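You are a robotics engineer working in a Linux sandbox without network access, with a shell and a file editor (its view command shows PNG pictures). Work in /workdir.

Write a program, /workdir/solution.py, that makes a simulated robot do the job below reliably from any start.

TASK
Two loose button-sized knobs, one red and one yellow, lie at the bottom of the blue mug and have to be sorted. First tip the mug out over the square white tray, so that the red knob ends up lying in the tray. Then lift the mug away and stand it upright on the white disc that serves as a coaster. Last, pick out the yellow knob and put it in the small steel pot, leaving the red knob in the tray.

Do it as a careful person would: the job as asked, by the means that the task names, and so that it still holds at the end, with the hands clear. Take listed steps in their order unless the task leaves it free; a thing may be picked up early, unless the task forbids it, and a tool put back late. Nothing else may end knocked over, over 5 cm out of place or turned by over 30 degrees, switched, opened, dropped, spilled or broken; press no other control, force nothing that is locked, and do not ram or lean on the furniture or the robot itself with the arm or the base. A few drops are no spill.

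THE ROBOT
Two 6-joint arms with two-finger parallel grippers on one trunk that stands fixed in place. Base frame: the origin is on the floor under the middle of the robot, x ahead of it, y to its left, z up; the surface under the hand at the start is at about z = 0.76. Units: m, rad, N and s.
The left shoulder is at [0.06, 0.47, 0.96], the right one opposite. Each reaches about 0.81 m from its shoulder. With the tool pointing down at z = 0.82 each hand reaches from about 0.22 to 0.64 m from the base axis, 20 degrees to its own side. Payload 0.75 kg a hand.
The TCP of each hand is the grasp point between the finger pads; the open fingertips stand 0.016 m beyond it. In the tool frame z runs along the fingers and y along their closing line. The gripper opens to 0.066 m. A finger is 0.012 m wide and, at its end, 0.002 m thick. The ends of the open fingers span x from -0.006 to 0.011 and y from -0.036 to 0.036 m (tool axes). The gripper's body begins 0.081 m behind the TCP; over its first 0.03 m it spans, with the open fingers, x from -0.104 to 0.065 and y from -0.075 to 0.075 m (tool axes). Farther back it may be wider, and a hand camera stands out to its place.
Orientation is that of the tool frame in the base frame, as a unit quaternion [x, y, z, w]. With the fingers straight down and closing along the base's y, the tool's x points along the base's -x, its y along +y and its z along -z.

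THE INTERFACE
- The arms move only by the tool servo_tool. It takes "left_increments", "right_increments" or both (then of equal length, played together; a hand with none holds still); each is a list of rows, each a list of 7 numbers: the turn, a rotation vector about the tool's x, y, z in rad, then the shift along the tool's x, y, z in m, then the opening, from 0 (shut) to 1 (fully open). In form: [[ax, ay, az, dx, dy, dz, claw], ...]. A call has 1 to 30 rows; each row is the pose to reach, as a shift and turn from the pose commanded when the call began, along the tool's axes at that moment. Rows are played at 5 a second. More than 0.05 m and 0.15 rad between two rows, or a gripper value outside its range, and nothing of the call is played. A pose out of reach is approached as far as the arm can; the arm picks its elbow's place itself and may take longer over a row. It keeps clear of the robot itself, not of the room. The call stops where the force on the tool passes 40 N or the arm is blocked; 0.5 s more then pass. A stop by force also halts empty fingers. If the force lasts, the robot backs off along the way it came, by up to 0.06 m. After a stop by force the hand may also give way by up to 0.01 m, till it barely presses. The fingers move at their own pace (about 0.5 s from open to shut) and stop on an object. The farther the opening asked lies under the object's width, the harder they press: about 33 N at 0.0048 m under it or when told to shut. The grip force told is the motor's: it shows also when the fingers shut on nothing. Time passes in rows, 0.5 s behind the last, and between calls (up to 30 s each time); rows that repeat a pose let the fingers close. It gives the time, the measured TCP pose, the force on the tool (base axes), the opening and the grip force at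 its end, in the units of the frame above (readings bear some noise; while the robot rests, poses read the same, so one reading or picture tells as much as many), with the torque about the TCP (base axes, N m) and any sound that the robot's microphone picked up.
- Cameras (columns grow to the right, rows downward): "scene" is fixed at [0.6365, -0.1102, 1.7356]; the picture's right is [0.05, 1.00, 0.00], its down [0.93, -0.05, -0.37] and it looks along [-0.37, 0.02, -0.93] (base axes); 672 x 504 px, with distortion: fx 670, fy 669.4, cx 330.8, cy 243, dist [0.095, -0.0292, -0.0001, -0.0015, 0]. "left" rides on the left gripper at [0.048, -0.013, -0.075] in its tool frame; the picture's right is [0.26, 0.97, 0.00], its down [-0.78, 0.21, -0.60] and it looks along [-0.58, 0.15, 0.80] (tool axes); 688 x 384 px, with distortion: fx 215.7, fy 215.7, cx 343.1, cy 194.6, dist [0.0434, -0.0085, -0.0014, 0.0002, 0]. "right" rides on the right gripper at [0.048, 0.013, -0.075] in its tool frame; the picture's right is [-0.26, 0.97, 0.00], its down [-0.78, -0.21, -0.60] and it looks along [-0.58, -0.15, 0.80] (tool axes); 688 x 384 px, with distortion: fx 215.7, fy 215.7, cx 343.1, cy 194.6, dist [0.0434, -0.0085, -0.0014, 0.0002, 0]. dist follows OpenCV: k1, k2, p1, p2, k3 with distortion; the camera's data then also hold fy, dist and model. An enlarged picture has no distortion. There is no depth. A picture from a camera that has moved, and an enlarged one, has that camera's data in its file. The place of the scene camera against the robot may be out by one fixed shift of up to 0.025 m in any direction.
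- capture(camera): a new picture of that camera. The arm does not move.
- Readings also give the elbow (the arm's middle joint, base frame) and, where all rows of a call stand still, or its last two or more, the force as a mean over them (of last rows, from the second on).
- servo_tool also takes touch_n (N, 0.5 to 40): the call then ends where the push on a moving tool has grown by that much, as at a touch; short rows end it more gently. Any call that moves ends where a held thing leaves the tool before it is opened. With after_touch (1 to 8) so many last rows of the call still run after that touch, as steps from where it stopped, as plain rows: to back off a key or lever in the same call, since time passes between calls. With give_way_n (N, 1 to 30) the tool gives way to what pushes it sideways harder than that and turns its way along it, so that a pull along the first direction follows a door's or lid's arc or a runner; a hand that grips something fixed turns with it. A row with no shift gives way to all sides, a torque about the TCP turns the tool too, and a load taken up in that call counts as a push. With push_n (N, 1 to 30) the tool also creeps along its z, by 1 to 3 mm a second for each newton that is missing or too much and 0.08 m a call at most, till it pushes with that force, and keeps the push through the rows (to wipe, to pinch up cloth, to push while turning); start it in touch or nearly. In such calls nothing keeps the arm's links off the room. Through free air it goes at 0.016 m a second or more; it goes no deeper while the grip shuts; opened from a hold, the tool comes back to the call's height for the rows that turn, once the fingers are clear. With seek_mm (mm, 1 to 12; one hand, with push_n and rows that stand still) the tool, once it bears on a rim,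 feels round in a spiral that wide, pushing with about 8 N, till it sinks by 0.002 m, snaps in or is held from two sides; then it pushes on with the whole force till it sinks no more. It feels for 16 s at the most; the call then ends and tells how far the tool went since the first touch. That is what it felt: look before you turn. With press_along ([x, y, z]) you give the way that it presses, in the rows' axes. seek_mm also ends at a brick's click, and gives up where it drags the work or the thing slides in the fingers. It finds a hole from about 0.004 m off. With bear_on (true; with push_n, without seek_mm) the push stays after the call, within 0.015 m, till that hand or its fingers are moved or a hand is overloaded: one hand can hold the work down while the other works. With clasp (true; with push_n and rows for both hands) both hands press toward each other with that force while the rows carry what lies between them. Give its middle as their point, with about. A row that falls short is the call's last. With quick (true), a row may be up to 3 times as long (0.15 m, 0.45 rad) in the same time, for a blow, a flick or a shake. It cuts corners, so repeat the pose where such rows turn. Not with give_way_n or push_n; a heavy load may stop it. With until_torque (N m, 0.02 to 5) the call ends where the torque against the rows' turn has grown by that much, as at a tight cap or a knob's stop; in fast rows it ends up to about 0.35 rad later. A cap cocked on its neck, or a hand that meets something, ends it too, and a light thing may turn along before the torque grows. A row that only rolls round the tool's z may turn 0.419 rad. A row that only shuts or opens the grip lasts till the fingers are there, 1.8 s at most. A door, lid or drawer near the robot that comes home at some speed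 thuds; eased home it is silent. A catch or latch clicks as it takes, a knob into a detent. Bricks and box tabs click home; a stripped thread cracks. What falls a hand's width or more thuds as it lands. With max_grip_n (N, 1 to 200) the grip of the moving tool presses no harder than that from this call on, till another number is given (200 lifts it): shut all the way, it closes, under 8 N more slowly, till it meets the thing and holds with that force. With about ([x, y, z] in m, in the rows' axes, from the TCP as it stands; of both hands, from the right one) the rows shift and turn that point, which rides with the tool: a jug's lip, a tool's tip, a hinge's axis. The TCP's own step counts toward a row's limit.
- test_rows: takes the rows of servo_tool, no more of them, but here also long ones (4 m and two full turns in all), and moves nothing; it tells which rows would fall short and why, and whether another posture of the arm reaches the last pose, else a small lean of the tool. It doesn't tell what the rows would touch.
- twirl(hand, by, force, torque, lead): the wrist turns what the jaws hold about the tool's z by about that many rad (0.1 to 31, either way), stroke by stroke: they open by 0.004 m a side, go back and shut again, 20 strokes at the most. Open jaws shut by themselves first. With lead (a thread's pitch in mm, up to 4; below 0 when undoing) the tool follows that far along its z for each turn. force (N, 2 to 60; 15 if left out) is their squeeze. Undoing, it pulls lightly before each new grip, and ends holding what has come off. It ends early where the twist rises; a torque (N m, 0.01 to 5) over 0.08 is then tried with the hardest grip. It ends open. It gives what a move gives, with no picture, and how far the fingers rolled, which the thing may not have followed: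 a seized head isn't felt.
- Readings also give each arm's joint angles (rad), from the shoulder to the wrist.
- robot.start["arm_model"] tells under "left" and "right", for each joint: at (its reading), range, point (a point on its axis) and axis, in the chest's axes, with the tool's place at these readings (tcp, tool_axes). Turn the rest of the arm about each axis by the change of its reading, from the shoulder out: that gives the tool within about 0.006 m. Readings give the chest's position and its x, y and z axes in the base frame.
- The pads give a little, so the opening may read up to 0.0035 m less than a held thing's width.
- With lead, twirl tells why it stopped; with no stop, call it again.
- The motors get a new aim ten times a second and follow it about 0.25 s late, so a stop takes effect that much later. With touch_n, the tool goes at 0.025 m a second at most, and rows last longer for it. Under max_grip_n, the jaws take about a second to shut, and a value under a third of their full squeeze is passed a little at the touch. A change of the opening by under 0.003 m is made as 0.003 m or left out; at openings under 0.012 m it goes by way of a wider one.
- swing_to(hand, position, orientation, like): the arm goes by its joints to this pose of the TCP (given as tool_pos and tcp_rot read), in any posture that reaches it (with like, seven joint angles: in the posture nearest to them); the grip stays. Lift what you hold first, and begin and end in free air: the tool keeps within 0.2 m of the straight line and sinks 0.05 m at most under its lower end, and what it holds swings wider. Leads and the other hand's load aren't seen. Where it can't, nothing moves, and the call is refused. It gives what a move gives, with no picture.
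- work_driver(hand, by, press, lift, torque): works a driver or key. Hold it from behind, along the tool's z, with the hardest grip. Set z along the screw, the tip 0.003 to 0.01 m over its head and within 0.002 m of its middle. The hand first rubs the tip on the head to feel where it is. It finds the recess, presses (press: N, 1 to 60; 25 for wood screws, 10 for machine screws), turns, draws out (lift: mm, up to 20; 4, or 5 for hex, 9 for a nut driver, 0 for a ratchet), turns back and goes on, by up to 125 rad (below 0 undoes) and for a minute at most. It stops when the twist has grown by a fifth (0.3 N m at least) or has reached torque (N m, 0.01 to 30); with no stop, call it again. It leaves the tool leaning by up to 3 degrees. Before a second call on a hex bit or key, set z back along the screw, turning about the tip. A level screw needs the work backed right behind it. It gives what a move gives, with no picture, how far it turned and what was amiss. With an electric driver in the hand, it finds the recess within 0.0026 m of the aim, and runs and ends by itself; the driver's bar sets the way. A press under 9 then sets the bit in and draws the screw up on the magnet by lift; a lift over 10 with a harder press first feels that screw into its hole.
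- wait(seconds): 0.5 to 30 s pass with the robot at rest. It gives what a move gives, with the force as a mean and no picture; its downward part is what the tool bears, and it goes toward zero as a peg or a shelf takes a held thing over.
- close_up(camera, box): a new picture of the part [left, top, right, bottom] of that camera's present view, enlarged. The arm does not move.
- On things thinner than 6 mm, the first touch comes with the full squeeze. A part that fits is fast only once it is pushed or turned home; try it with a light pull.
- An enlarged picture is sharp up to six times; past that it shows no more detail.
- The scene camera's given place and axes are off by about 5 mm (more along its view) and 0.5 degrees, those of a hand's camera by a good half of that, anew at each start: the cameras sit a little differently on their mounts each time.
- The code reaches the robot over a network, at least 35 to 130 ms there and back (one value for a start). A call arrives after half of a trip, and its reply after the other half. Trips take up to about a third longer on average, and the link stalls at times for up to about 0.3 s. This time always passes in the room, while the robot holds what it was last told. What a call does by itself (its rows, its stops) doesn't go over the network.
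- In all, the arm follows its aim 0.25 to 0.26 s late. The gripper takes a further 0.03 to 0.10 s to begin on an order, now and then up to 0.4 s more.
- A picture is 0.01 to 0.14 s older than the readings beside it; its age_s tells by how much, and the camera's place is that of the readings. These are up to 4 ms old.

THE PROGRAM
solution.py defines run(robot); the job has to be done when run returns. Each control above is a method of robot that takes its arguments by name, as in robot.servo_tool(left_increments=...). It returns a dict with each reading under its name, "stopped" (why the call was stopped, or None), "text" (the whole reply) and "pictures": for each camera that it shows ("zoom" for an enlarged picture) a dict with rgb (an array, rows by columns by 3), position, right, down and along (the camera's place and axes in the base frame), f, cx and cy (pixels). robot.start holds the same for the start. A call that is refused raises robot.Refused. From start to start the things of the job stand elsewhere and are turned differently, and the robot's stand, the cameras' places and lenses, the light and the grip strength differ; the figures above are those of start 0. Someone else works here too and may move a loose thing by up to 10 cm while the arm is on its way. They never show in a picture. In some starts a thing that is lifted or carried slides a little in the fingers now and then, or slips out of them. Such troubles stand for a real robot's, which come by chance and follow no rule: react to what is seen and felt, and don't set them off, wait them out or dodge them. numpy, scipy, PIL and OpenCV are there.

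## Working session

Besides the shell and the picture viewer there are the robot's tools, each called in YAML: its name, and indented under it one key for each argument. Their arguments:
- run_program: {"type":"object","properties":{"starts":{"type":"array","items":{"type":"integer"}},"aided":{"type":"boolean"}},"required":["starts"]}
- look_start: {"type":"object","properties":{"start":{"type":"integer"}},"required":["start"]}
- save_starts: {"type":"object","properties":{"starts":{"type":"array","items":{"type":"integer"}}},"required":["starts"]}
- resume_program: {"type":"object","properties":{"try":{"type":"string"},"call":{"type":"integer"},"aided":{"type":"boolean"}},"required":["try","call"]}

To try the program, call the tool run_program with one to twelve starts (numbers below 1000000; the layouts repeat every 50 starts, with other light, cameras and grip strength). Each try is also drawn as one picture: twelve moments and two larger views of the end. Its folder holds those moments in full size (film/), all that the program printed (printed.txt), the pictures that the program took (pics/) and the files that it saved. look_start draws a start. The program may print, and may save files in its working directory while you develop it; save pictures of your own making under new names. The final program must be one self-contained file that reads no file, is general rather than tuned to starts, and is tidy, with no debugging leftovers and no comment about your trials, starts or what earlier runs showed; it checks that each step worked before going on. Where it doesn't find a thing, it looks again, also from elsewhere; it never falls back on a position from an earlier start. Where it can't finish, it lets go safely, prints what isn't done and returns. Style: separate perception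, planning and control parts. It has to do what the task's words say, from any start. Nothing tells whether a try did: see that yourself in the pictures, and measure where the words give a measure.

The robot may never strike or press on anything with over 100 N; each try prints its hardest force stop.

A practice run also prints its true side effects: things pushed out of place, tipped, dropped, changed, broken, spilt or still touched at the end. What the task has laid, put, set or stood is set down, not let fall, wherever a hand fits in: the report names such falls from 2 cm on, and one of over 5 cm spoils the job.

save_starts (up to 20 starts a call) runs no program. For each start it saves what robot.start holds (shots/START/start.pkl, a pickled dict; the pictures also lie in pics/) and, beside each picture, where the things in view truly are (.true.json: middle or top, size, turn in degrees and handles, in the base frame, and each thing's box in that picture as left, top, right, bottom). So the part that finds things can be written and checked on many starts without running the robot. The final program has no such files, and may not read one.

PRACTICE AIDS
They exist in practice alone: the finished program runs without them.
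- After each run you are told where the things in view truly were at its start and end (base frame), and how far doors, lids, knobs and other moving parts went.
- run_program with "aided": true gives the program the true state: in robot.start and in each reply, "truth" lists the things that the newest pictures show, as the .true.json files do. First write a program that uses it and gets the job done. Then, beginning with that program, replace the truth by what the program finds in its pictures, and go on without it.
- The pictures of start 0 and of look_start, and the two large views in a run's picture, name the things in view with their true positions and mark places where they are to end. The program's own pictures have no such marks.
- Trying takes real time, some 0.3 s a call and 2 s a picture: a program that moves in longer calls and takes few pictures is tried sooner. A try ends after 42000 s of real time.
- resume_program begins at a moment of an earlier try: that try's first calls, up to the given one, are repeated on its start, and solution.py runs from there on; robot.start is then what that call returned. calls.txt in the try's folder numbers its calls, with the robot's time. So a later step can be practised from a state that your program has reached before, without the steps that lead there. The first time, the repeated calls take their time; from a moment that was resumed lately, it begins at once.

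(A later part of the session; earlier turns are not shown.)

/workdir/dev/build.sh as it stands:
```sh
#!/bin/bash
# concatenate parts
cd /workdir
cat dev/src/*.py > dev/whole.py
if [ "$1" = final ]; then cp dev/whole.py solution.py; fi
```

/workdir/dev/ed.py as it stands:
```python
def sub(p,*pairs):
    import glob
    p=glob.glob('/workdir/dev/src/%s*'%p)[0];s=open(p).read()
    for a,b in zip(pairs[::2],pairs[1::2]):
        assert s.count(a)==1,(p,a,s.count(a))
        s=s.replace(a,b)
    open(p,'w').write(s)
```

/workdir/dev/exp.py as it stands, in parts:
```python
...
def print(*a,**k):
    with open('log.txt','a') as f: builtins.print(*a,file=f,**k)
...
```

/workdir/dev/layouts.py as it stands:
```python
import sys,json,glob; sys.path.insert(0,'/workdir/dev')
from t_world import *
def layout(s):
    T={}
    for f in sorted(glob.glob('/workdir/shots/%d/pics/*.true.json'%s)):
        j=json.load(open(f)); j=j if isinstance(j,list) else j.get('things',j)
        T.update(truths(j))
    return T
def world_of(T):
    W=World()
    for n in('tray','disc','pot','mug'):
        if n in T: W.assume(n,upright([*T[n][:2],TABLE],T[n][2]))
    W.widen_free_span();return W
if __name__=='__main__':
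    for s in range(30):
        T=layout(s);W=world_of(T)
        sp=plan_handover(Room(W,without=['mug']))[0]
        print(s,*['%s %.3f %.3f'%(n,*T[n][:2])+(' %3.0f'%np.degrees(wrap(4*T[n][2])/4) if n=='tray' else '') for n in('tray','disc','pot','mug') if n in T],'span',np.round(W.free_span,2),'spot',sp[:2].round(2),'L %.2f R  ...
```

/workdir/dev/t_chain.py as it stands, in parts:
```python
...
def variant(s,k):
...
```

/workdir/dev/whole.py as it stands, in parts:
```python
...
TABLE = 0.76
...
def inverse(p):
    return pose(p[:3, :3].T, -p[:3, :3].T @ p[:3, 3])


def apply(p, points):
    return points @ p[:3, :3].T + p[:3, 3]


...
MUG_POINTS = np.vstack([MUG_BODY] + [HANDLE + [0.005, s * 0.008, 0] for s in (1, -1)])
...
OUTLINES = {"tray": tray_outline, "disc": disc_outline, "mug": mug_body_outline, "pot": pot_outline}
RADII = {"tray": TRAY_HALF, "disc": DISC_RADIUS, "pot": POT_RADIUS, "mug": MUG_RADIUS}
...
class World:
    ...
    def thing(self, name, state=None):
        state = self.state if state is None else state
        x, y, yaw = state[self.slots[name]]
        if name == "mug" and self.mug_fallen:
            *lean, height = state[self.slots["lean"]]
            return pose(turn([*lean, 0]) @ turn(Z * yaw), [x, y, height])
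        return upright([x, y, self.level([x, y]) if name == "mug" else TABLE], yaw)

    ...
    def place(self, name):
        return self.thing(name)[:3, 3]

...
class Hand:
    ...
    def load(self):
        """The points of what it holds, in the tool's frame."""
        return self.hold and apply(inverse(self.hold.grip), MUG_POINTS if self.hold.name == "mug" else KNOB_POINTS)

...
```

```bash
cd /workdir
ls shots | sort -n | tr '\n' ' '; sed -n 1,215p dev/src/b_view.py
```

```text
0 1 2 3 4 5 6 7 8 9 10 11 12 13 14 15 16 17 18 19 20 21 22 23 24 25 26 27 28 29 30 31 32 33 34 35 36 37 38 39 40 41 42 43 44 45 46 47 48 49 
# ======================================================================================
# Perception: pictures, outlines of the things, and a filter that also calibrates the arms
# ======================================================================================

# Kinds of edge. Three are named after what lies on their inner side. RIM is a thin bright line, and
# GLINT such a line in places and a step of either sense in others. The tray's wall shows two steps
# from light to dark: a soft one at its FOOT, and a sharp but often weaker one at its TOP.
LIGHT, BLUE, DARK, RIM, GLINT, FOOT, TOP = range(7)
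EDGE_NOISE = 1.5

Reading = namedtuple("Reading", "side joints tool width")
# `odds` is the share of such points at which an edge has to show.
Outline = namedtuple("Outline", "points tangents kinds odds")


class View:
    """One picture, freed of distortion. `reading` is that of the arm that carries the camera."""

    def __init__(self, picture, reading=None):
        self.reading = reading
        self.focal = np.array([picture["f"], picture.get("fy", picture["f"])])
        self.centre = np.array([picture["cx"], picture["cy"]])
        axes = np.c_[picture["right"], picture["down"], picture["along"]]
        self.camera = pose(Rotation.from_matrix(axes).as_matrix(), picture["position"])
        rgb = picture["rgb"]
        self.size = np.array(rgb.shape[1::-1])
        self.clear = np.ones(rgb.shape[:2], np.uint8)
        if "dist" in picture:
            lens = np.array([[self.focal[0], 0, self.centre[0]], [0, self.focal[1], self.centre[1]], [0, 0, 1]])
            distortion = np.array(picture["dist"])
            maps = cv2.initUndistortRectifyMap(lens, distortion, None, lens, rgb.shape[1::-1], cv2.CV_32FC1)
            rgb = cv2.remap(rgb, *maps, cv2.INTER_CUBIC, borderMode=cv2.BORDER_REPLICATE)
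            self.clear = cv2.remap(self.clear, *maps, cv2.INTER_NEAREST)
        self.rgb = cv2.GaussianBlur(rgb.astype(np.float32), (0, 0), 0.7)
        light = self.rgb.mean(axis=2) / 255
        around = cv2.blur(light, (41, 41)) + 0.15
        blue = (self.rgb[..., 2] - self.rgb[..., 0]) / 255 / np.sqrt(around) / 2 - 0.4 * (light - 0.5).clip(0)
        self.channels = {LIGHT: light, FOOT: light, TOP: light, BLUE: blue, GLINT: light / np.sqrt(around),
                         RIM: np.log(self.rgb[..., 0] / 255 + 0.1) / 2}

    def project(self, points, camera):
        local = (points - camera[:3, 3]) @ camera[:3, :3]
        return local[..., :2] / np.maximum(local[..., 2:], 1e-3) * self.focal + self.centre

    def covered(self, points, camera):
        """A mask of what the convex body round these points covers."""
        mask = np.zeros_like(self.clear)
        depths = (points - camera[:3, 3]) @ camera[:3, 2] - 0.005
        ahead = depths > 0
        if ahead.any():
            shares = depths[ahead, None] / (depths[ahead, None] - depths[~ahead])
            cuts = points[ahead, None] + shares[..., None] * (points[~ahead] - points[ahead, None])
            corners = self.project(np.vstack([points[ahead], cuts.reshape(-1, 3)]), camera)
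            cv2.fillConvexPoly(mask, cv2.convexHull(corners.round().astype(np.int32)), 1)
        return mask

    def hide(self, points, camera):
        """Leave a body out of all searches."""
        self.clear &= 1 - self.covered(points, camera)

    def hide_fingers(self, mount):
        """Leave the fingers before a hand's camera out of all searches."""
        for sign, sections in itertools.product((1, -1), (FINGER[:3], FINGER[2:5])):
            self.hide(finger_corners(self.reading.width, sign, sections, 0.002), mount)

    def balanced(self):
        """The red, green and blue of the picture, as shares of its bright parts."""
        return (self.rgb / np.maximum(np.percentile(self.rgb[self.clear > 0], 90, axis=0), 1)).transpose(2, 0, 1)

    @staticmethod
    def sample(image, pixels):
        grid = np.clip(pixels, -1e4, 1e4).astype(np.float32).reshape(len(pixels), -1, 2)
        smooth = cv2.INTER_NEAREST if image.dtype == np.uint8 else cv2.INTER_LINEAR
        return cv2.remap(image, grid[..., 0], grid[..., 1], smooth).reshape(pixels.shape[:-1] + image.shape[2:])

    def normals(self, points, tangents, camera):
        """The pixels of outline points and the outward normals there."""
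        pixels = self.project(points, camera)
        along = unit(self.project(points + 1e-4 * tangents, camera) - pixels)
        return pixels, along[..., ::-1] * [-1, 1]

    def profiles(self, kinds, probes, normals):
        """What each kind's channel shows along rows of probes, smoothed along the outline."""
        sideways, values = (normals[:, ::-1] * [1, -1])[:, None], np.zeros(probes.shape[:2])
        for kind in np.unique(kinds):
            rows = kinds == kind
            values[rows] = np.mean([self.sample(self.channels[kind], probes[rows] + k * sideways[rows])
                                    for k in (-1.5, 0, 1.5)], axis=0)
        return values

    def edges(self, outline, camera, reach):
        """Search across an outline for its edges: their pixels, normals, which were found, which could be seen."""
        pixels, normals = self.normals(outline.points, outline.tangents, camera)
        nearest = np.linalg.norm(outline.points - camera[:3, 3], axis=1).min()
        span = int(np.clip(0.006 * self.focal[0] / nearest, 4, 24))
        steps = np.arange(-2 * reach - 2 * span, 2 * reach + 2 * span + 1) / 2
        offsets, kinds = steps[2 * span:-2 * span], outline.kinds[:, None]
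        probes = pixels[:, None] + steps[:, None] * normals[:, None]
        profile, free = self.profiles(outline.kinds, probes, normals), self.sample(self.clear, probes) > 0

        def moved(table, by):
            """A table's values so many half pixels outward of each offset."""
            return table[:, 2 * span + by:len(steps) - 2 * span + by]

        strength = edge_strength(kinds, lambda by: moved(profile, by), span) * (moved(free, -span) & moved(free, span))
        # A white thing's border leads from bright to dark, unlike the shadings within it.
        contrast = moved(profile, -2) / (np.abs(np.minimum(moved(profile, 2), moved(profile, 4))) + 0.08)
        # The top of a wall that faces the camera has the foot at a known distance inside it.
        feet = self.project(wall_foot(outline.points, outline.tangents), camera)
        wall = ((pixels - feet) * normals).sum(axis=1)[:, None]
        within = self.sample(self.channels[FOOT], probes - (wall * normals)[:, None])
        paired = np.where(wall > 3, (moved(within, -4) - moved(within, 4)).clip(0) + 0.02, 1)
        weight = np.select([kinds == LIGHT, kinds == TOP], [contrast, contrast * paired], 1)
        offset, height = peaks(offsets, strength, weight * np.exp(-0.5 * (offsets / reach) ** 2))
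        middle = len(steps) // 2
        visible = free[:, middle - span - 2] & free[:, middle + span + 2] & (outline.kinds != FOOT)
        return pixels + offset[:, None] * normals, normals, visible & (height > 0.025), visible


def edge_strength(kinds, at, span):
    """How clearly edges of these kinds show, where `at(n)` gives the values n half pixels outward."""
    step = at(-2) - at(2)
    ridge = (at(-1) + at(1) - at(-span) - at(span)) / 2 - 0.3 * np.abs(at(-span) - at(span))
    half = max(2, round(0.4 * span))
    rise = at(2 - half) - np.max([at(-by) for by in range(2 + half, 2 * span)], axis=0)
    rim = (rise.clip(0) + (at(half - 2) - at(half + 2)).clip(0)) / 1.5
    return np.select([kinds == RIM, kinds == GLINT], [rim, np.maximum(2 * ridge, np.abs(step))], step)


def peaks(offsets, strength, weight):
    """The place and height of each row's weightiest peak; the height is 0 where the row has none."""
    chosen = np.abs(np.arange(len(offsets)) - (strength * weight).argmax(axis=1)[:, None]) <= 3
    peak = (strength * chosen).argmax(axis=1).clip(1, len(offsets) - 2)
    before, top, after = (strength[np.arange(len(peak)), peak + k] for k in (-1, 0, 1))
    curvature = np.minimum(before - 2 * top + after, -1e-6)
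    return offsets[peak] + 0.5 * np.clip(0.5 * (before - after) / curvature, -1, 1), top * ((before > 0) & (after > 0))


def edge(points, tangents, kind, odds=0.7):
    """An outline of one kind. Seen from the camera, outlines run anticlockwise."""
    count = len(points)
    return Outline(points, np.broadcast_to(tangents, points.shape), np.full(count, kind), np.full(count, odds))


def joined(outlines):
    return Outline(*(np.concatenate(parts) for parts in zip(*outlines)))


def placed(outline, p):
    return outline._replace(points=apply(p, outline.points), tangents=outline.tangents @ p[:3, :3].T)


def only(outline, chosen):
    return Outline(*(part[chosen] for part in outline))


def flanks(eye, radius, heights, kind):
    """The two straight sides of a standing cylinder as seen from the eye."""
    distance = level_length(eye)
    if distance < radius + 0.2 * abs(eye[2]) or distance < 1.3 * radius:
        return []
    spread = np.arccos(radius / distance)
    return [edge(radius * heading(bearing(eye) + s * spread) + heights[:, None] * Z, s * Z, kind) for s in (1, -1)]


def behind_cylinder(points, eye, radius, height):
    """Which points a standing cylinder hides, or shows itself behind."""
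    ray = points - eye
    a, b = (ray[:, :2] ** 2).sum(axis=1) + 1e-12, ray[:, :2] @ eye[:2]
    square = b ** 2 - a * (eye[:2] @ eye[:2] - radius ** 2)
    root = np.sqrt(np.maximum(square, 0))
    levels = eye[2] + ray[:, 2] * np.array([(-b - root) / a, (-b + root) / a])
    return (square > 0) & (levels.min(axis=0) < height) & (levels.max(axis=0) > 0)


def wall_foot(points, tangents):
    """Where the tray's floor begins under points of its rim."""
    return points + 0.007 * np.cross(Z, tangents) - 0.025 * Z


def tray_outline(eye):
    parts = []
    for outward in (X, Y, -X, -Y):
        tangent = np.cross(Z, outward)
        middle = (TRAY_HALF + 0.0005) * outward + (TRAY_HEIGHT - 0.0017) * Z
        top = middle + np.linspace(-0.104, 0.104, 18)[:, None] * tangent
        parts.append(edge(top, tangent, TOP))
        if eye @ outward < TRAY_HALF - 0.2 * eye[2]:
            parts.append(edge(wall_foot(top[1::2], tangent), tangent, FOOT))
    return joined(parts)


def disc_outline(eye):
    return edge(*ring(DISC_RADIUS - 0.0013, DISC_HEIGHT, 32), LIGHT)


def pot_outline(eye):
    """The rim, and what shows of the floor: that is bright, unless it mirrors an arm."""
    floor = edge(*ring(POT_RADIUS - 0.0037, POT_FLOOR, 24), LIGHT, 0.3)
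    at_rim = floor.points + (eye - floor.points) * (POT_HEIGHT - POT_FLOOR) / (eye[2] - POT_FLOOR)
    rim = edge(*ring(POT_RADIUS - 0.0002, POT_HEIGHT, 36 if np.linalg.norm(eye) > 0.28 else 60), GLINT)
    return joined([rim, only(floor, level_length(at_rim) < POT_RADIUS - 0.004)])


def mug_body_outline(eye):
    foot = edge(*ring(MUG_RADIUS - 0.0016, 0.002, 24), BLUE)
    faces = (unit(foot.points * [1, 1, 0]) * unit((eye - foot.points) * [1, 1, 0])).sum(axis=1) > 0.3
    sides = flanks(eye, MUG_RADIUS - 0.0007, np.linspace(0.01, 0.085, 8), BLUE)
    return joined([*sides, mug_mouth_outline(36), only(foot, faces)])


def mug_mouth_outline(count=48):
    """All that shows of the body on a white ground, which its glaze mirrors and its rim merges with."""
    return edge(*ring(MUG_RADIUS - 0.0015, MUG_HEIGHT - 0.0008, count), RIM)
```

```bash
cd /workdir && sed -n 495,668p dev/src/b_view.py; cat dev/replay.py | head -40; cat shots/49/pics/000_scene.true.json | head -c 900
```

```text
class World:
    """A Kalman filter over the things' places and over what the arms and cameras misread.

    A thing has x, y and yaw. A fallen mug also has a `lean`: a level rotation vector, and its foot's height.
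    Each arm has joint offsets, a shift of its foot, a misplacement of its camera, and a `drift`:
    the rest of its error, which holds only near the posture in which it was seen.
    """

    DRIFT = np.r_[np.full(3, 0.006), np.full(3, 0.002)]
    UNKNOWN = np.array([0.05, 0.05, 0.5])
    LEAN = np.array([0.2, 0.2, 0.01])

    def __init__(self):
        spreads = {"scene": np.r_[np.full(3, 0.01), np.full(3, 0.015)], **{name: self.UNKNOWN for name in OUTLINES}}
        spreads["lean"] = self.LEAN
        for side in SHOULDER:
            spreads[side, "joints"] = np.array([0.02, 0.015, 0.015, 0.05, 0.035, 0.05])
            spreads[side, "foot"] = np.full(3, 0.003)
            spreads[side, "mount"] = np.r_[np.full(3, 0.005), np.full(3, 0.003)]
            spreads[side, "drift"] = self.DRIFT
        ends = np.cumsum([len(s) for s in spreads.values()])
        self.slots = {key: np.arange(end - len(s), end) for (key, s), end in zip(spreads.items(), ends)}
        self.state = np.zeros(ends[-1])
        self.covariance = np.diag(np.concatenate(list(spreads.values())) ** 2)
        self.known = set()
        # The cameras that have seen each thing at its present place.
        self.witnesses = {name: set() for name in OUTLINES}
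        self.handle_known = False
        # Whether the mug may have fallen over, and the evidence that its ends have then been told apart rightly.
        self.mug_handled, self.mouth_evidence = False, 0.0
        # The knobs that lie in the open, in the tray or on the table.
        self.knobs = []
        # From where to where in x the table is known to be there and free of devices.
        self.free_span = [np.inf, -np.inf]
        self.seen_from = {side: np.zeros(6) for side in SHOULDER}

    # ---- what the estimate says ----

    def thing(self, name, state=None):
        state = self.state if state is None else state
        x, y, yaw = state[self.slots[name]]
        if name == "mug" and self.mug_fallen:
            *lean, height = state[self.slots["lean"]]
            return pose(turn([*lean, 0]) @ turn(Z * yaw), [x, y, height])
        return upright([x, y, self.level([x, y]) if name == "mug" else TABLE], yaw)

    @property
    def mug_fallen(self):
        return bool(self.state[self.slots["lean"]].any())

    def place(self, name):
        return self.thing(name)[:3, 3]

    def confirmed(self, name):
        """Whether two cameras have seen a thing at its present place."""
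        return name in self.known and len(self.witnesses[name]) > 1

    def in_tray(self, point):
        x, y, yaw = self.state[self.slots["tray"]]
        offset = (point[0] - x + 1j * (point[1] - y)) * np.exp(-1j * yaw)
        return "tray" in self.known and max(abs(offset.real), abs(offset.imag)) < TRAY_HALF

    def on_disc(self, point):
        return "disc" in self.known and level_length(point[:2] - self.place("disc")[:2]) < DISC_RADIUS

    def level(self, point):
        """The height of the surface under a point."""
        return TABLE + TRAY_FLOOR * self.in_tray(point) + DISC_HEIGHT * self.on_disc(point)

    def inside(self, name):
        """The area within the tray, the pot or the mug."""
        axis = np.arange(-0.108, 0.109, 0.003)
        grid = np.array([(x, y, 0) for x in axis for y in axis])
        if name == "tray":
            spots = grid + TRAY_FLOOR * Z
            border = np.array([(x, y, TRAY_HEIGHT) for x in (-0.117, 0.117) for y in (-0.117, 0.117)])
        else:
            floor, top = (POT_FLOOR, POT_HEIGHT) if name == "pot" else (MUG_FLOOR, MUG_HEIGHT)
            spots = grid[level_length(grid) < RADII[name] - 0.011] + floor * Z
            border = ring(RADII[name] - 0.003, top, 24)[0]
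        place = self.thing(name)
        return Area(apply(place, spots), apply(place, border), self.screens() if name == "tray" else [])

    def screens(self):
        """Points round the mug and round the pot."""
        bodies = {"mug": MUG_POINTS, "pot": POT_POINTS}
        return [apply(self.thing(name), body) for name, body in bodies.items() if name in self.known]

    def on_table(self, middle, half):
        """A square area of the bare table."""
        axis = np.arange(-half, half, 0.003)
        spots = np.array([(middle[0] + x, middle[1] + y, TABLE) for x in axis for y in axis])
        bare = np.abs(apply(inverse(self.thing("tray")), spots)[:, :2]).max(axis=1) > TRAY_HALF + 0.007
        for name in self.known & {"mug", "pot"}:
            bare &= level_length(spots - self.place(name)) > RADII[name] + 0.007
        corners = np.array([(x, y, 0) for x in (-1, 1) for y in (-1, 1)]) * (half + 0.02)
        return Area(spots[bare & (spots[:, 0] < self.free_span[1])], corners + [*middle[:2], TABLE], self.screens())

    def around(self, knob):
        """The area close round a knob."""
        area = self.inside("tray") if self.in_tray(knob.centre) else self.on_table(knob.centre, 0.04)
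        return area._replace(spots=area.spots[np.linalg.norm(area.spots - knob.centre, axis=1) < 0.04], least_fit=0.42)

    def drift_share(self, side, joints):
        return np.exp(-(np.linalg.norm(joints - self.seen_from[side]) / 1.0) ** 2)

    def true_tool(self, side, joints, state=None):
        state = self.state if state is None else state
        tool = shifted(tool_at(side, joints + state[self.slots[side, "joints"]]), state[self.slots[side, "foot"]])
        return nudged(tool, self.drift_share(side, joints) * state[self.slots[side, "drift"]])

    def joints_for(self, side, tool, near):
        """The joint readings, nearest to `near`, at which the tool truly has this pose; None if out of reach."""
        offsets = self.state[self.slots[side, "joints"]]
        joints = near
        for _ in range(2):
            drift = self.drift_share(side, joints) * self.state[self.slots[side, "drift"]]
            options = postures(side, shifted(nudged(tool, -drift), -self.state[self.slots[side, "foot"]]))
            if not options:
                return None
            joints = min((near + wrap(q - offsets - near) for q in options), key=lambda q: np.abs(q - near).sum())
        return joints

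    def camera(self, view, state=None):
        state = self.state if state is None else state
        if view.reading is None:
            return nudged(view.camera, state[self.slots["scene"]])
        return self.true_tool(*view.reading[:2], state) @ self.mount(view, state)

    def mount(self, view, state=None):
        """A hand camera's pose in its tool's frame."""
        state = self.state if state is None else state
        return nudged(inverse(view.reading.tool) @ view.camera, state[self.slots[view.reading.side, "mount"]])

    # ---- changing the estimate ----

    def reset(self, slots, values, spreads):
        self.state[slots] = values
        self.covariance[slots, :] = self.covariance[:, slots] = 0
        self.covariance[slots, slots] = np.square(spreads)

    def assume(self, name, place, spread=UNKNOWN):
        """Put a thing in a pose, forgetting all that was known of it."""
        lean = unit(np.cross(Z, place[:3, 2])) * np.arccos(min(1.0, place[2, 2]))
        if name == "mug":
            self.mouth_evidence *= self.thing(name)[:2, 2] @ place[:2, 2]
            self.reset(self.slots["lean"], [*lean[:2], place[2, 3]] if np.linalg.norm(lean) > 0.1 else 0, self.LEAN)
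        self.reset(self.slots[name], [*place[:2, 3], bearing(turn(-lean) @ place[:3, 0])], spread)
        self.known.add(name)
        self.witnesses[name] = set()

    def widen_free_span(self):
        """Where things stand, the table is free."""
        for name in self.known:
            x = apply(self.thing(name), OUTLINES[name](Z).points)[:, 0]
            self.free_span = [min(self.free_span[0], x.min()), max(self.free_span[1], x.max() + 0.005)]

    def age(self, view):
        """Let the drift fade with the change of posture, and allow that the things have crept."""
        for name in self.known:
            self.covariance[self.slots[name], self.slots[name]] += np.square([0.001, 0.001, 0.008])
        if view.reading is not None:
            side, joints = view.reading[:2]
            slots, share = self.slots[side, "drift"], self.drift_share(side, joints)
            self.state[slots] *= share
            self.covariance[slots, :] *= share
            self.covariance[:, slots] *= share
            self.covariance[slots, slots] += (1.02 - share ** 2) * self.DRIFT ** 2
            self.seen_from[side] = joints

    def outline(self, name, eye, state):
        """A thing's outline for an eye in its own frame, without what the mug or the pot hides of it."""
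"""load the looks recorded by wrap.py"""
import sys,pickle,glob; sys.path.insert(0,'/workdir/dev')
from whole import *
from t_world import truths,err,draw
def looks(d,tag=None):
    with open(d+'/looks.pkl','rb') as f:
        while True:
            try: r=pickle.load(f)
            except EOFError: return
            if tag and r['tag']!=tag: continue
            pic=dict(r['picture']);pic['rgb']=cv2.imdecode(pic['rgb'],1)
            v=View(pic,r['reading'] and Reading(*r['reading']));v.clear=cv2.imdecode(r['clear'],0)
            W=World();w=dict(r['world'])
            if 'swell' in w['slots']:
                k=np.concatenate([w['slots'][n] for n in W.slots]);w.update(slots=W.slots,state=w['state'][k],covariance=w['covariance'][np.ix_(k,k)])
            if 'lean' not in w['slots']:
                st,cv=W.state.copy(),W.covariance.copy();ks=[k for k in W.slots if k!='lean']
                a=np.concatenate([W.slots[k] for k in ks]);b=np.concatenate([w['slots'][k] for k in ks])
                st[a]=w['state'][b];cv[np.ix_(a,a)]=w['covariance'][np.ix_(b,b)];w.update(slots=W.slots,state=st,covariance=cv)
            W.__dict__.update(w);W.knobs=[Knob(*k) for k in W.knobs];r['W']=W;r['v']=v;r['raw']=pic['rgb']
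            yield r
if __name__=='__main__':
    d=sorted(glob.glob('/workdir/runs/%s*'%sys.argv[1]))[0];ns=[int(a) for a in sys.argv[2:]];ims=[]
    for r in looks(d,'look'):
        if ns and r['n'] not in ns: continue
        seen=r['W'].observe(r['v'],r['wanted']);print(r['n'],r['v'].reading.side if r['v'].reading else 'scene',sorted(seen),err(r['W'],truths(r['truth'] or [])))
        ims.append(cv2.resize(draw(r['W'],r['v'],seen),(688,440)) if r['v'].reading is None else cv2.copyMakeBorder(cv2.resize(draw(r['W'],r['v'],seen),(688,384)),0,56,0,0,0))
    while len(ims)%2: ims.append(ims[0]*0)
    cv2.imwrite('/tmp/m.png',np.vstack([np.hstack(ims[i:i+2]) for i in range(0,len(ims),2)])[...,::-1])
{"time_s": 0.0, "things": [{"name": "mug", "centre": [0.48, -0.439, 0.807], "size": [0.116, 0.078, 0.095], "yaw": -29.0, "tilt": 0, "foot_top_z": [0.76, 0.855], "handles": [[0.526, -0.465, 0.815]], "box": [114, 325, 183, 400]}, {"name": "badge tub", "centre": [0.375, -0.18, 0.775], "size": [0.24, 0.24, 0.03], "yaw": -172.0, "tilt": 0, "foot_top_z": [0.76, 0.79], "box": [234, 225, 396, 387]}, {"name": "spare knob", "centre": [0.454, -0.425, 0.775], "size": [0.02, 0.02, 0.016], "yaw": -29.0, "tilt": 0, "foot_top_z": [0.767, 0.783], "box": [154, 345, 167, 358]}, {"name": "badge tub", "top": [0.375, -0.18, 0.763], "size": [0.228, 0.228], "yaw": -172.0}, {"name": "blank disc", "centre": [0.48, 0.02, 0.761], "size": [0.12, 0.12, 0.001], "yaw": -90.0, "tilt": 0, "foot_top_z": [0.76, 0.761], "box": [397, 333, 472, 409]}, {"name": "spare knob", "centre": [0.474, -0.435, 0.775], "size": [0.02, 0.0
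```

```bash
cd /workdir && cat > dev/t_layouts.py <<'EOF'
import json,glob,numpy as np
def layout(s):
    T={}
    for f in glob.glob(f'/workdir/shots/{s}/pics/*.true.json'):
        for t in json.load(open(f))['things']:
            if 'centre' in t: T.setdefault(t['name'],t)
    return T
def stand(T):
    for n,x in (('cassette recorder stop key',.53),('cassette recorder play key',.53),('mixer third channel fader',.554),('mixer fifth channel fader',.554)):
        if n in T: return round(T[n]['centre'][0]-x,3)
if __name__=='__main__':
  for s in range(50):
    T=layout(s);d=stand(T)
    tr=T['badge tub'];a=np.radians(tr['yaw']);h=.12*(abs(np.cos(a))+abs(np.sin(a)))
    m=T['mug'];mx=m['centre'][0]-.019*np.cos(np.radians(m['yaw']))
    g=lambda n:T[n]['centre'] if n in T else [np.nan]*3
    print('%2d stand %.2f | tray c %.3f y %.2f near %.3f far %.3f | pot near %.3f y %.2f| disc near %.3f far %.3f y %.2f | mug near %.3f far %.3f'%(s,d,tr['centre'][0]-d,tr['centre'][1],tr['centre'][0]-h-d,tr['centre'][0]+h-d,g('cleaning pot')[0]-.047-d,g('cleaning pot')[1],g('blank disc')[0]-.06-d,g('blank disc')[0]+.06-d,g('blank disc')[1],mx-.039-d,mx+.039-d))
EOF
python3 dev/t_layouts.py
```

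```text
 0 stand 0.05 | tray c 0.352 y -0.07 near 0.216 far 0.488 | pot near 0.260 y 0.15| disc near 0.370 far 0.490 y 0.17 | mug near 0.351 far 0.429
 1 stand 0.00 | tray c 0.370 y -0.04 near 0.250 far 0.490 | pot near 0.256 y 0.22| disc near 0.370 far 0.490 y 0.17 | mug near 0.365 far 0.443
 2 stand 0.00 | tray c 0.370 y -0.09 near 0.250 far 0.490 | pot near 0.284 y 0.27| disc near 0.370 far 0.490 y 0.12 | mug near 0.293 far 0.371
 3 stand 0.00 | tray c 0.355 y -0.05 near 0.229 far 0.481 | pot near 0.226 y 0.15| disc near 0.370 far 0.490 y 0.24 | mug near 0.421 far 0.499
 4 stand 0.00 | tray c 0.351 y -0.06 near 0.217 far 0.485 | pot near 0.254 y 0.15| disc near 0.367 far 0.487 y 0.21 | mug near 0.309 far 0.387
 5 stand 0.00 | tray c 0.377 y -0.12 near 0.251 far 0.503 | pot near 0.226 y 0.19| disc near 0.355 far 0.475 y 0.16 | mug near 0.291 far 0.369
 6 stand 0.00 | tray c 0.371 y -0.07 near 0.247 far 0.495 | pot near 0.263 y 0.29| disc near 0.370 far 0.490 y 0.17 | mug near 0.303 far 0.381
 7 stand 0.00 | tray c 0.367 y -0.10 near 0.245 far 0.489 | pot near 0.286 y 0.30| disc near 0.370 far 0.490 y 0.17 | mug near 0.319 far 0.397
 8 stand 0.00 | tray c 0.348 y -0.05 near 0.195 far 0.501 | pot near 0.246 y 0.22| disc near 0.370 far 0.490 y 0.22 | mug near 0.425 far 0.503
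 9 stand 0.00 | tray c 0.359 y -0.03 near 0.235 far 0.483 | pot near 0.259 y 0.25| disc near 0.370 far 0.490 y 0.22 | mug near 0.427 far 0.505
10 stand 0.00 | tray c 0.356 y -0.05 near 0.222 far 0.490 | pot near 0.242 y 0.31| disc near 0.359 far 0.479 y 0.18 | mug near 0.342 far 0.420
11 stand 0.05 | tray c 0.370 y -0.04 near 0.250 far 0.490 | pot near 0.269 y 0.31| disc near 0.370 far 0.490 y 0.17 | mug near 0.376 far 0.454
12 stand 0.05 | tray c 0.340 y -0.05 near 0.208 far 0.472 | pot near 0.237 y 0.19| disc near 0.370 far 0.490 y 0.17 | mug near 0.417 far 0.495
13 stand 0.00 | tray c 0.370 y 0.06 near 0.250 far 0.490 | pot near 0.232 y 0.39| disc near 0.370 far 0.490 y 0.27 | mug near 0.327 far 0.405
14 stand 0.00 | tray c 0.370 y 0.01 near 0.250 far 0.490 | pot near 0.263 y 0.20| disc near 0.370 far 0.490 y 0.22 | mug near 0.346 far 0.424
15 stand 0.00 | tray c 0.334 y -0.10 near 0.200 far 0.468 | pot near 0.259 y 0.27| disc near 0.370 far 0.490 y 0.17 | mug near 0.331 far 0.409
16 stand 0.00 | tray c 0.372 y -0.13 near 0.238 far 0.506 | pot near 0.218 y 0.22| disc near 0.370 far 0.490 y 0.12 | mug near 0.416 far 0.494
17 stand 0.00 | tray c 0.338 y -0.05 near 0.194 far 0.482 | pot near 0.262 y 0.31| disc near 0.370 far 0.490 y 0.27 | mug near 0.397 far 0.475
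18 stand 0.00 | tray c 0.370 y -0.04 near 0.250 far 0.490 | pot near 0.255 y 0.15| disc near 0.370 far 0.490 y 0.17 | mug near 0.336 far 0.414
19 stand 0.00 | tray c 0.370 y -0.04 near 0.250 far 0.490 | pot near 0.246 y 0.21| disc near 0.363 far 0.483 y 0.22 | mug near 0.428 far 0.506
20 stand 0.05 | tray c 0.376 y -0.11 near 0.248 far 0.504 | pot near 0.237 y 0.16| disc near 0.367 far 0.487 y 0.14 | mug near 0.365 far 0.443
21 stand 0.00 | tray c 0.324 y 0.02 near 0.194 far 0.454 | pot near 0.229 y 0.35| disc near 0.370 far 0.490 y 0.22 | mug near 0.298 far 0.376
22 stand 0.00 | tray c 0.329 y -0.11 near 0.201 far 0.457 | pot near 0.231 y 0.13| disc near 0.370 far 0.490 y 0.12 | mug near 0.297 far 0.375
23 stand 0.00 | tray c 0.341 y 0.05 near 0.207 far 0.475 | pot near 0.229 y 0.38| disc near 0.370 far 0.490 y 0.27 | mug near 0.279 far 0.357
24 stand 0.00 | tray c 0.356 y -0.10 near 0.234 far 0.478 | pot near 0.252 y 0.22| disc near 0.370 far 0.490 y 0.12 | mug near 0.379 far 0.457
25 stand 0.00 | tray c 0.320 y -0.05 near 0.192 far 0.448 | pot near 0.231 y 0.31| disc near 0.362 far 0.482 y 0.17 | mug near 0.390 far 0.468
26 stand 0.00 | tray c 0.346 y 0.02 near 0.220 far 0.472 | pot near 0.235 y 0.29| disc near 0.362 far 0.482 y 0.25 | mug near 0.382 far 0.460
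27 stand 0.00 | tray c 0.333 y -0.07 near 0.209 far 0.457 | pot near 0.256 y 0.23| disc near 0.370 far 0.490 y 0.12 | mug near 0.369 far 0.447
28 stand 0.00 | tray c 0.370 y 0.06 near 0.250 far 0.490 | pot near 0.260 y 0.31| disc near 0.370 far 0.490 y 0.27 | mug near 0.321 far 0.399
29 stand 0.00 | tray c 0.370 y 0.01 near 0.250 far 0.490 | pot near 0.277 y 0.36| disc near 0.370 far 0.490 y 0.22 | mug near 0.372 far 0.450
30 stand 0.00 | tray c 0.328 y -0.07 near 0.204 far 0.452 | pot near 0.232 y 0.13| disc near 0.370 far 0.490 y 0.12 | mug near 0.370 far 0.448
31 stand 0.00 | tray c 0.370 y -0.04 near 0.250 far 0.490 | pot near 0.238 y 0.15| disc near 0.370 far 0.490 y 0.17 | mug near 0.308 far 0.386
32 stand 0.00 | tray c 0.358 y -0.08 near 0.230 far 0.486 | pot near 0.228 y 0.12| disc near 0.370 far 0.490 y 0.12 | mug near 0.355 far 0.433
33 stand 0.00 | tray c 0.370 y -0.09 near 0.250 far 0.490 | pot near 0.222 y 0.18| disc near 0.370 far 0.490 y 0.12 | mug near 0.390 far 0.468
34 stand 0.00 | tray c 0.351 y -0.02 near 0.210 far 0.492 | pot near 0.230 y 0.27| disc near 0.365 far 0.485 y 0.27 | mug near 0.423 far 0.501
35 stand 0.00 | tray c 0.370 y 0.06 near 0.250 far 0.490 | pot near 0.297 y 0.40| disc near 0.370 far 0.490 y 0.27 | mug near 0.311 far 0.389
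36 stand 0.00 | tray c 0.352 y -0.10 near 0.220 far 0.484 | pot near 0.250 y 0.11| disc near 0.359 far 0.479 y 0.26 | mug near 0.392 far 0.470
37 stand 0.05 | tray c 0.350 y -0.09 near 0.211 far 0.489 | pot near 0.226 y 0.23| disc near 0.370 far 0.490 y 0.12 | mug near 0.318 far 0.396
38 stand 0.00 | tray c 0.381 y -0.15 near 0.249 far 0.513 | pot near 0.229 y 0.12| disc near 0.370 far 0.490 y 0.12 | mug near 0.399 far 0.477
39 stand 0.00 | tray c 0.337 y -0.06 near 0.203 far 0.471 | pot near 0.234 y 0.23| disc near 0.367 far 0.487 y 0.23 | mug near 0.366 far 0.444
40 stand 0.00 | tray c 0.340 y 0.05 near 0.201 far 0.479 | pot near 0.242 y 0.33| disc near 0.364 far 0.484 y 0.29 | mug near 0.337 far 0.415
41 stand 0.00 | tray c 0.370 y 0.01 near 0.250 far 0.490 | pot near 0.240 y 0.24| disc near 0.370 far 0.490 y 0.22 | mug near 0.348 far 0.426
42 stand 0.00 | tray c 0.337 y -0.01 near 0.200 far 0.474 | pot near 0.284 y 0.34| disc near 0.370 far 0.490 y 0.22 | mug near 0.349 far 0.427
43 stand 0.00 | tray c 0.330 y -0.03 near 0.202 far 0.458 | pot near 0.261 y 0.28| disc near 0.370 far 0.490 y 0.22 | mug near 0.295 far 0.373
44 stand 0.00 | tray c 0.370 y -0.04 near 0.250 far 0.490 | pot near 0.224 y 0.17| disc near 0.355 far 0.475 y 0.29 | mug near 0.311 far 0.389
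45 stand 0.00 | tray c 0.342 y -0.09 near 0.194 far 0.490 | pot near 0.225 y 0.23| disc near 0.356 far 0.476 y 0.15 | mug near 0.414 far 0.492
46 stand 0.00 | tray c 0.360 y -0.09 near 0.236 far 0.484 | pot near 0.227 y 0.17| disc near 0.370 far 0.490 y 0.12 | mug near 0.360 far 0.438
47 stand 0.00 | tray c 0.354 y -0.01 near 0.224 far 0.484 | pot near 0.242 y 0.33| disc near 0.370 far 0.490 y 0.22 | mug near 0.407 far 0.485
48 stand 0.00 | tray c 0.347 y 0.03 near 0.219 far 0.475 | pot near 0.244 y 0.26| disc near 0.370 far 0.490 y 0.22 | mug near 0.327 far 0.405
49 stand 0.05 | tray c 0.325 y -0.18 near 0.189 far 0.461 | pot near 0.309 y 0.15| disc near 0.370 far 0.490 y 0.02 | mug near 0.374 far 0.452
```

```bash
cd /workdir && cat dev/t_chain.py; cat dev/ed.py; grep -n "^RADII" dev/src/*.py; nproc
```

```text
"""offline: the planning chain on true layouts, some with things moved"""
import os;os.environ['OMP_NUM_THREADS']=os.environ['OPENBLAS_NUM_THREADS']='1'
import sys,time,pickle; sys.path.insert(0,'/workdir/dev')
from layouts import *
from multiprocessing import Pool
def variant(s,k):
    T=layout(s)
    if k==0: return T
    rng=np.random.default_rng(s*100+k);W0=world_of(T)
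    for _ in range(500):
        U={n:v.copy() for n,v in T.items()}
        n=['tray','tray','pot','mug'][k%4]
        U[n][:2]+=rng.uniform(.04,.1)*heading(rng.uniform(0,7))[:2];U['mug'][2]=rng.uniform(0,7)
        W=world_of(U)
        if W.free_span[0]<W0.free_span[0]-.02 or W.free_span[1]>W0.free_span[1]+.01: continue
        tr=inverse(W.thing('tray'))
        out=lambda P:np.abs(apply(tr,P)[:,:2]).max(axis=1).min()>.125
        if out(apply(W.thing('mug'),MUG_POINTS)) and out(apply(W.thing('pot'),POT_POINTS)) and out(W.place('disc')+ring(.06,0,20)[0]) and level_length(W.place('pot')-W.place('disc'))>.11: return U
    return T
def stats(W,side,path,grip):
    q=[usual_joints(W,side,t) for t in path]
    return min(x[2] for x in q if x is not None),max(apply(t@inverse(grip),MUG_POINTS)[:,2].min() for t in path)-TABLE
def chain(a):
    import chain_impl
    t0=time.process_time();r=dict(case=a);W=world_of(variant(*a))
    try: chain_impl.chain(W,r,stats)
    except Failure as e: r['fail']=str(e)
    r['t']=time.process_time()-t0;return r
if __name__=='__main__':
    cases=[(s,k) for s in range(30) for k in range(int(sys.argv[2]))] if len(sys.argv)<4 else [tuple(map(int,c.split(','))) for c in sys.argv[3:]]
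    with Pool(os.cpu_count()) as p: R=p.map(chain,cases,1)
    pickle.dump(R,open('/tmp/chain_%s.pkl'%sys.argv[1],'wb'))
    print('cases',len(R),'time med %.1f max %.1f'%(np.median([r['t'] for r in R]),max(r['t'] for r in R)),'fails',[(r['case'],r['fail']) for r in R if 'fail' in r])
    for key in('takeR','carry','takeL','line','tilt','beyond','disc'):
        S=[(r[key],r['case']) for r in R if key in r]
        if not S: continue
        q=np.array([s[0][0] for s in S]);h=np.array([s[0][1] for s in S])
        print('%-7s n=%d elbow min %.2f p10 %.2f med %.2f n<.8: %d | height med %.3f p90 %.3f max %.3f n>.07: %d'%(key,len(S),q.min(),np.percentile(q,10),np.median(q),(q<.8).sum(),np.median(h),np.percentile(h,90),h.max(),(h>.07).sum()),'worst',S[q.argmin()][1],S[h.argmax()][1])
    for key in('miss','lip'):
        v=np.array([r[key] for r in R if key in r]);print(key,np.percentile(v,[50,90,100]).round(3))
def sub(p,*pairs):
    import glob
    p=glob.glob('/workdir/dev/src/%s*'%p)[0];s=open(p).read()
    for a,b in zip(pairs[::2],pairs[1::2]):
        assert s.count(a)==1,(p,a,s.count(a))
        s=s.replace(a,b)
    open(p,'w').write(s)
dev/src/b_view.py:263:RADII = {"tray": TRAY_HALF, "disc": DISC_RADIUS, "pot": POT_RADIUS, "mug": MUG_RADIUS}
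2
```

```bash
cd /workdir && cat dev/chain_impl.py dev/layouts.py; ls /tmp/chain_*; sed -n 255,266p dev/src/b_view.py
```

```text
from whole import *
def take(W,side,r,key,suits,stats):
    room=Room(W,without=['mug']);grip=next((g for g in plan_rim_grips(room,side) if suits(room,g)),None)
    if grip is not None:
        tool=W.thing('mug')@grip;r[key]=(stats(W,side,[backed(tool,.075)],grip)[0],0);return grip
def stand(W,side,start,grip,spots):
    room=Room(W)
    way=next(filter(None,(plan_set_down(room,side,start,grip,s,m) for s,m in itertools.product(spots,(.02,.008)))),None)
    if way is None: raise Failure('no set down')
    return way
def chain(W,r,stats):
    tips=lambda room,g: plan_tipping(room,'left',backed(W.thing('mug')@g,.03),g)
    grip=take(W,'left',r,'takeL',tips,stats)
    if grip is None:
        g=take(W,'right',r,'takeR',lambda *a:True,stats)
        if g is None: raise Failure('R no grip')
        start=backed(W.thing('mug')@g,.03);W.known.discard('mug')
        path,mug=stand(W,'right',start,g,plan_handover(Room(W)));r['carry']=stats(W,'right',path+[backed(mug@g,.05)][:0],g)
        r['hgap']=level_length(apply(mug,HANDLE)-W.place('pot')).min()-POT_RADIUS;W.assume('mug',mug);r['spot']=mug[:2,3]
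        grip=take(W,'left',r,'takeL',tips,stats)
        if grip is None: raise Failure('L no grip')
    start=backed(W.thing('mug')@grip,.03);W.known.discard('mug')
    plan=plan_tipping(Room(W),'left',start,grip)
    for k,p in zip(('line','tilt','beyond'),plan): r[k]=stats(W,'left',p,grip)
    m=plan[2][5]@inverse(grip);lip=apply(m,MUG_HEIGHT*Z-MUG_RADIUS*heading(bearing(grip[:3,3])))
    r['lip']=lip[2]-TABLE;r['miss']=level_length(lip+.045*unit(m[:3,2]*[1,1,0])-W.place('tray'))
    path,mug=stand(W,'left',shifted(plan[1][0],.015*Z),grip,[W.place('disc')+DISC_HEIGHT*Z]);r['disc']=stats(W,'left',path,grip)
    r['dgap']=level_length(apply(mug,HANDLE)-W.place('pot')).min()-POT_RADIUS
import sys,json,glob; sys.path.insert(0,'/workdir/dev')
from t_world import *
def layout(s):
    T={}
    for f in sorted(glob.glob('/workdir/shots/%d/pics/*.true.json'%s)):
        j=json.load(open(f)); j=j if isinstance(j,list) else j.get('things',j)
        T.update(truths(j))
    return T
def world_of(T):
    W=World()
    for n in('tray','disc','pot','mug'):
        if n in T: W.assume(n,upright([*T[n][:2],TABLE],T[n][2]))
    W.widen_free_span();return W
if __name__=='__main__':
    for s in range(30):
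        T=layout(s);W=world_of(T)
        sp=plan_handover(Room(W,without=['mug']))[0]
        print(s,*['%s %.3f %.3f'%(n,*T[n][:2])+(' %3.0f'%np.degrees(wrap(4*T[n][2])/4) if n=='tray' else '') for n in('tray','disc','pot','mug') if n in T],'span',np.round(W.free_span,2),'spot',sp[:2].round(2),'L %.2f R %.2f'%tuple(level_length(sp-x) for x in SHOULDER.values()))
/tmp/chain_new.pkl
/tmp/chain_new2.pkl
/tmp/chain_new3.pkl
/tmp/chain_old.pkl
        for a, b in zip(hull, np.roll(hull, -1, axis=0)):
            if max(a[2], b[2]) > 0:
                steps = np.arange(0.0015, np.linalg.norm(b - a) - 0.001, 0.0015)
                parts.append(edge(a + steps[:, None] * unit(b - a), unit(b - a), LIGHT, 0.85))
    return joined(parts)


OUTLINES = {"tray": tray_outline, "disc": disc_outline, "mug": mug_body_outline, "pot": pot_outline}
RADII = {"tray": TRAY_HALF, "disc": DISC_RADIUS, "pot": POT_RADIUS, "mug": MUG_RADIUS}
# The part of the table that the arms can work on: x, then y.
WORKSPACE = ((0.18, 0.54), (-0.54, 0.54))
```

```bash
cd /workdir && python3 - <<'EOF'
import sys; sys.path.insert(0,'dev')
from ed import sub
sub('b_','''        """Where things stand, the table is free."""
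        for name in self.known:
            x = apply(self.thing(name), OUTLINES[name](Z).points)[:, 0]
            self.free_span = [min(self.free_span[0], x.min()), max(self.free_span[1], x.max() + 0.005)]
''','''        """Where things stand, the table is free. A broad thing may overhang its near edge, though."""
        for name in self.known:
            near = self.place(name)[0] - min(RADII[name], FOOTHOLD)
            far = apply(self.thing(name), OUTLINES[name](Z).points)[:, 0].max() + 0.005
            self.free_span = [min(self.free_span[0], near), max(self.free_span[1], far)]
''',
'''WORKSPACE = ((0.18, 0.54), (-0.54, 0.54))
''','''WORKSPACE = ((0.18, 0.54), (-0.54, 0.54))
# How far round a thing's middle the table is taken to lie under it.
FOOTHOLD = 0.075
''')
s=open('dev/t_chain.py').read()
s=s.replace("import sys,time,pickle; sys.path.insert(0,'/workdir/dev')","import sys,time,pickle; sys.path.insert(0,'/workdir/dev')\nimport t_layouts")
s=s.replace("""        if W.free_span[0]<W0.free_span[0]-.02 or W.free_span[1]>W0.free_span[1]+.01: continue
""","""        e=edge_of(s)
        if min(U[m][0]-d for m,d in(('tray',.1),('pot',.045),('mug',.04)))<e or W.free_span[1]>e+.295: continue
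""")
s=s.replace("def variant(s,k):","def edge_of(s): return .22+t_layouts.stand(t_layouts.layout(s))\ndef variant(s,k):")
s=s.replace("""max(apply(t@inverse(grip),MUG_POINTS)[:,2].min() for t in path)-TABLE""","""max(apply(t@inverse(grip),MUG_POINTS)[:,2].min() for t in path)-TABLE,min(apply(t@inverse(grip),.045*Z)[0] for t in path)-W.edge""")
s=s.replace("W=world_of(variant(*a))","W=world_of(variant(*a));W.edge=edge_of(a[0])")
s=s.replace("for s in range(30)","for s in range(50)")
s=s.replace("""    for key in('miss','lip'):""","""    for key in('carry','line','tilt','beyond','disc'):
        v=np.array([r[key][2] for r in R if key in r]);print(key,'mug middle beyond edge pct 0/10/25/50',np.percentile(v,[0,10,25,50]).round(3),'n<.03:',(v<.03).sum(),'n<0:',(v<0).sum())
    v=[(r['spot'][0]-edge_of(r['case'][0]),r['case']) for r in R if 'spot' in r];print('spot beyond edge',[(round(a,3),b) for a,b in sorted(v)[:5]])
    for key in('miss','lip'):""")
open('dev/t_chain.py','w').write(s)
EOF
dev/build.sh; time timeout 560 python3 dev/t_chain.py e1 1
```

```text
cases 50 time med 2.4 max 41.6 fails [((49, 0), 'no set down')]
takeR   n=50 elbow min 1.08 p10 1.59 med 1.81 n<.8: 0 | height med 0.000 p90 0.000 max 0.000 n>.07: 0 worst (12, 0) (0, 0)
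carry   n=50 elbow min 0.65 p10 1.03 med 1.26 n<.8: 1 | height med 0.050 p90 0.098 max 0.099 n>.07: 14 worst (20, 0) (20, 0)
takeL   n=50 elbow min 0.95 p10 0.97 med 1.02 n<.8: 0 | height med 0.000 p90 0.000 max 0.000 n>.07: 0 worst (0, 0) (0, 0)
line    n=50 elbow min 0.96 p10 1.04 med 1.10 n<.8: 0 | height med 0.058 p90 0.061 max 0.101 n>.07: 3 worst (44, 0) (20, 0)
tilt    n=50 elbow min 0.96 p10 1.07 med 1.23 n<.8: 0 | height med 0.058 p90 0.078 max 0.092 n>.07: 7 worst (44, 0) (6, 0)
beyond  n=50 elbow min 1.14 p10 1.18 med 1.43 n<.8: 0 | height med 0.081 p90 0.099 max 0.099 n>.07: 34 worst (4, 0) (36, 0)
disc    n=49 elbow min 0.92 p10 1.02 med 1.19 n<.8: 0 | height med 0.073 p90 0.076 max 0.109 n>.07: 35 worst (0, 0) (0, 0)
carry mug middle beyond edge pct 0/10/25/50 [0.056 0.069 0.08  0.09 ] n<.03: 0 n<0: 0
line mug middle beyond edge pct 0/10/25/50 [0.012 0.035 0.051 0.077] n<.03: 4 n<0: 0
tilt mug middle beyond edge pct 0/10/25/50 [0.015 0.052 0.059 0.078] n<.03: 4 n<0: 0
beyond mug middle beyond edge pct 0/10/25/50 [0.064 0.078 0.112 0.146] n<.03: 0 n<0: 0
disc mug middle beyond edge pct 0/10/25/50 [0.015 0.052 0.058 0.111] n<.03: 4 n<0: 0
spot beyond edge [(np.float64(0.06), (5, 0)), (np.float64(0.06), (15, 0)), (np.float64(0.06), (16, 0)), (np.float64(0.06), (22, 0)), (np.float64(0.06), (20, 0))]
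miss [0.025 0.036 0.065]
lip [0.055 0.061 0.072]
real	2m11.121s
user	4m18.032s
sys	0m0.113s
```

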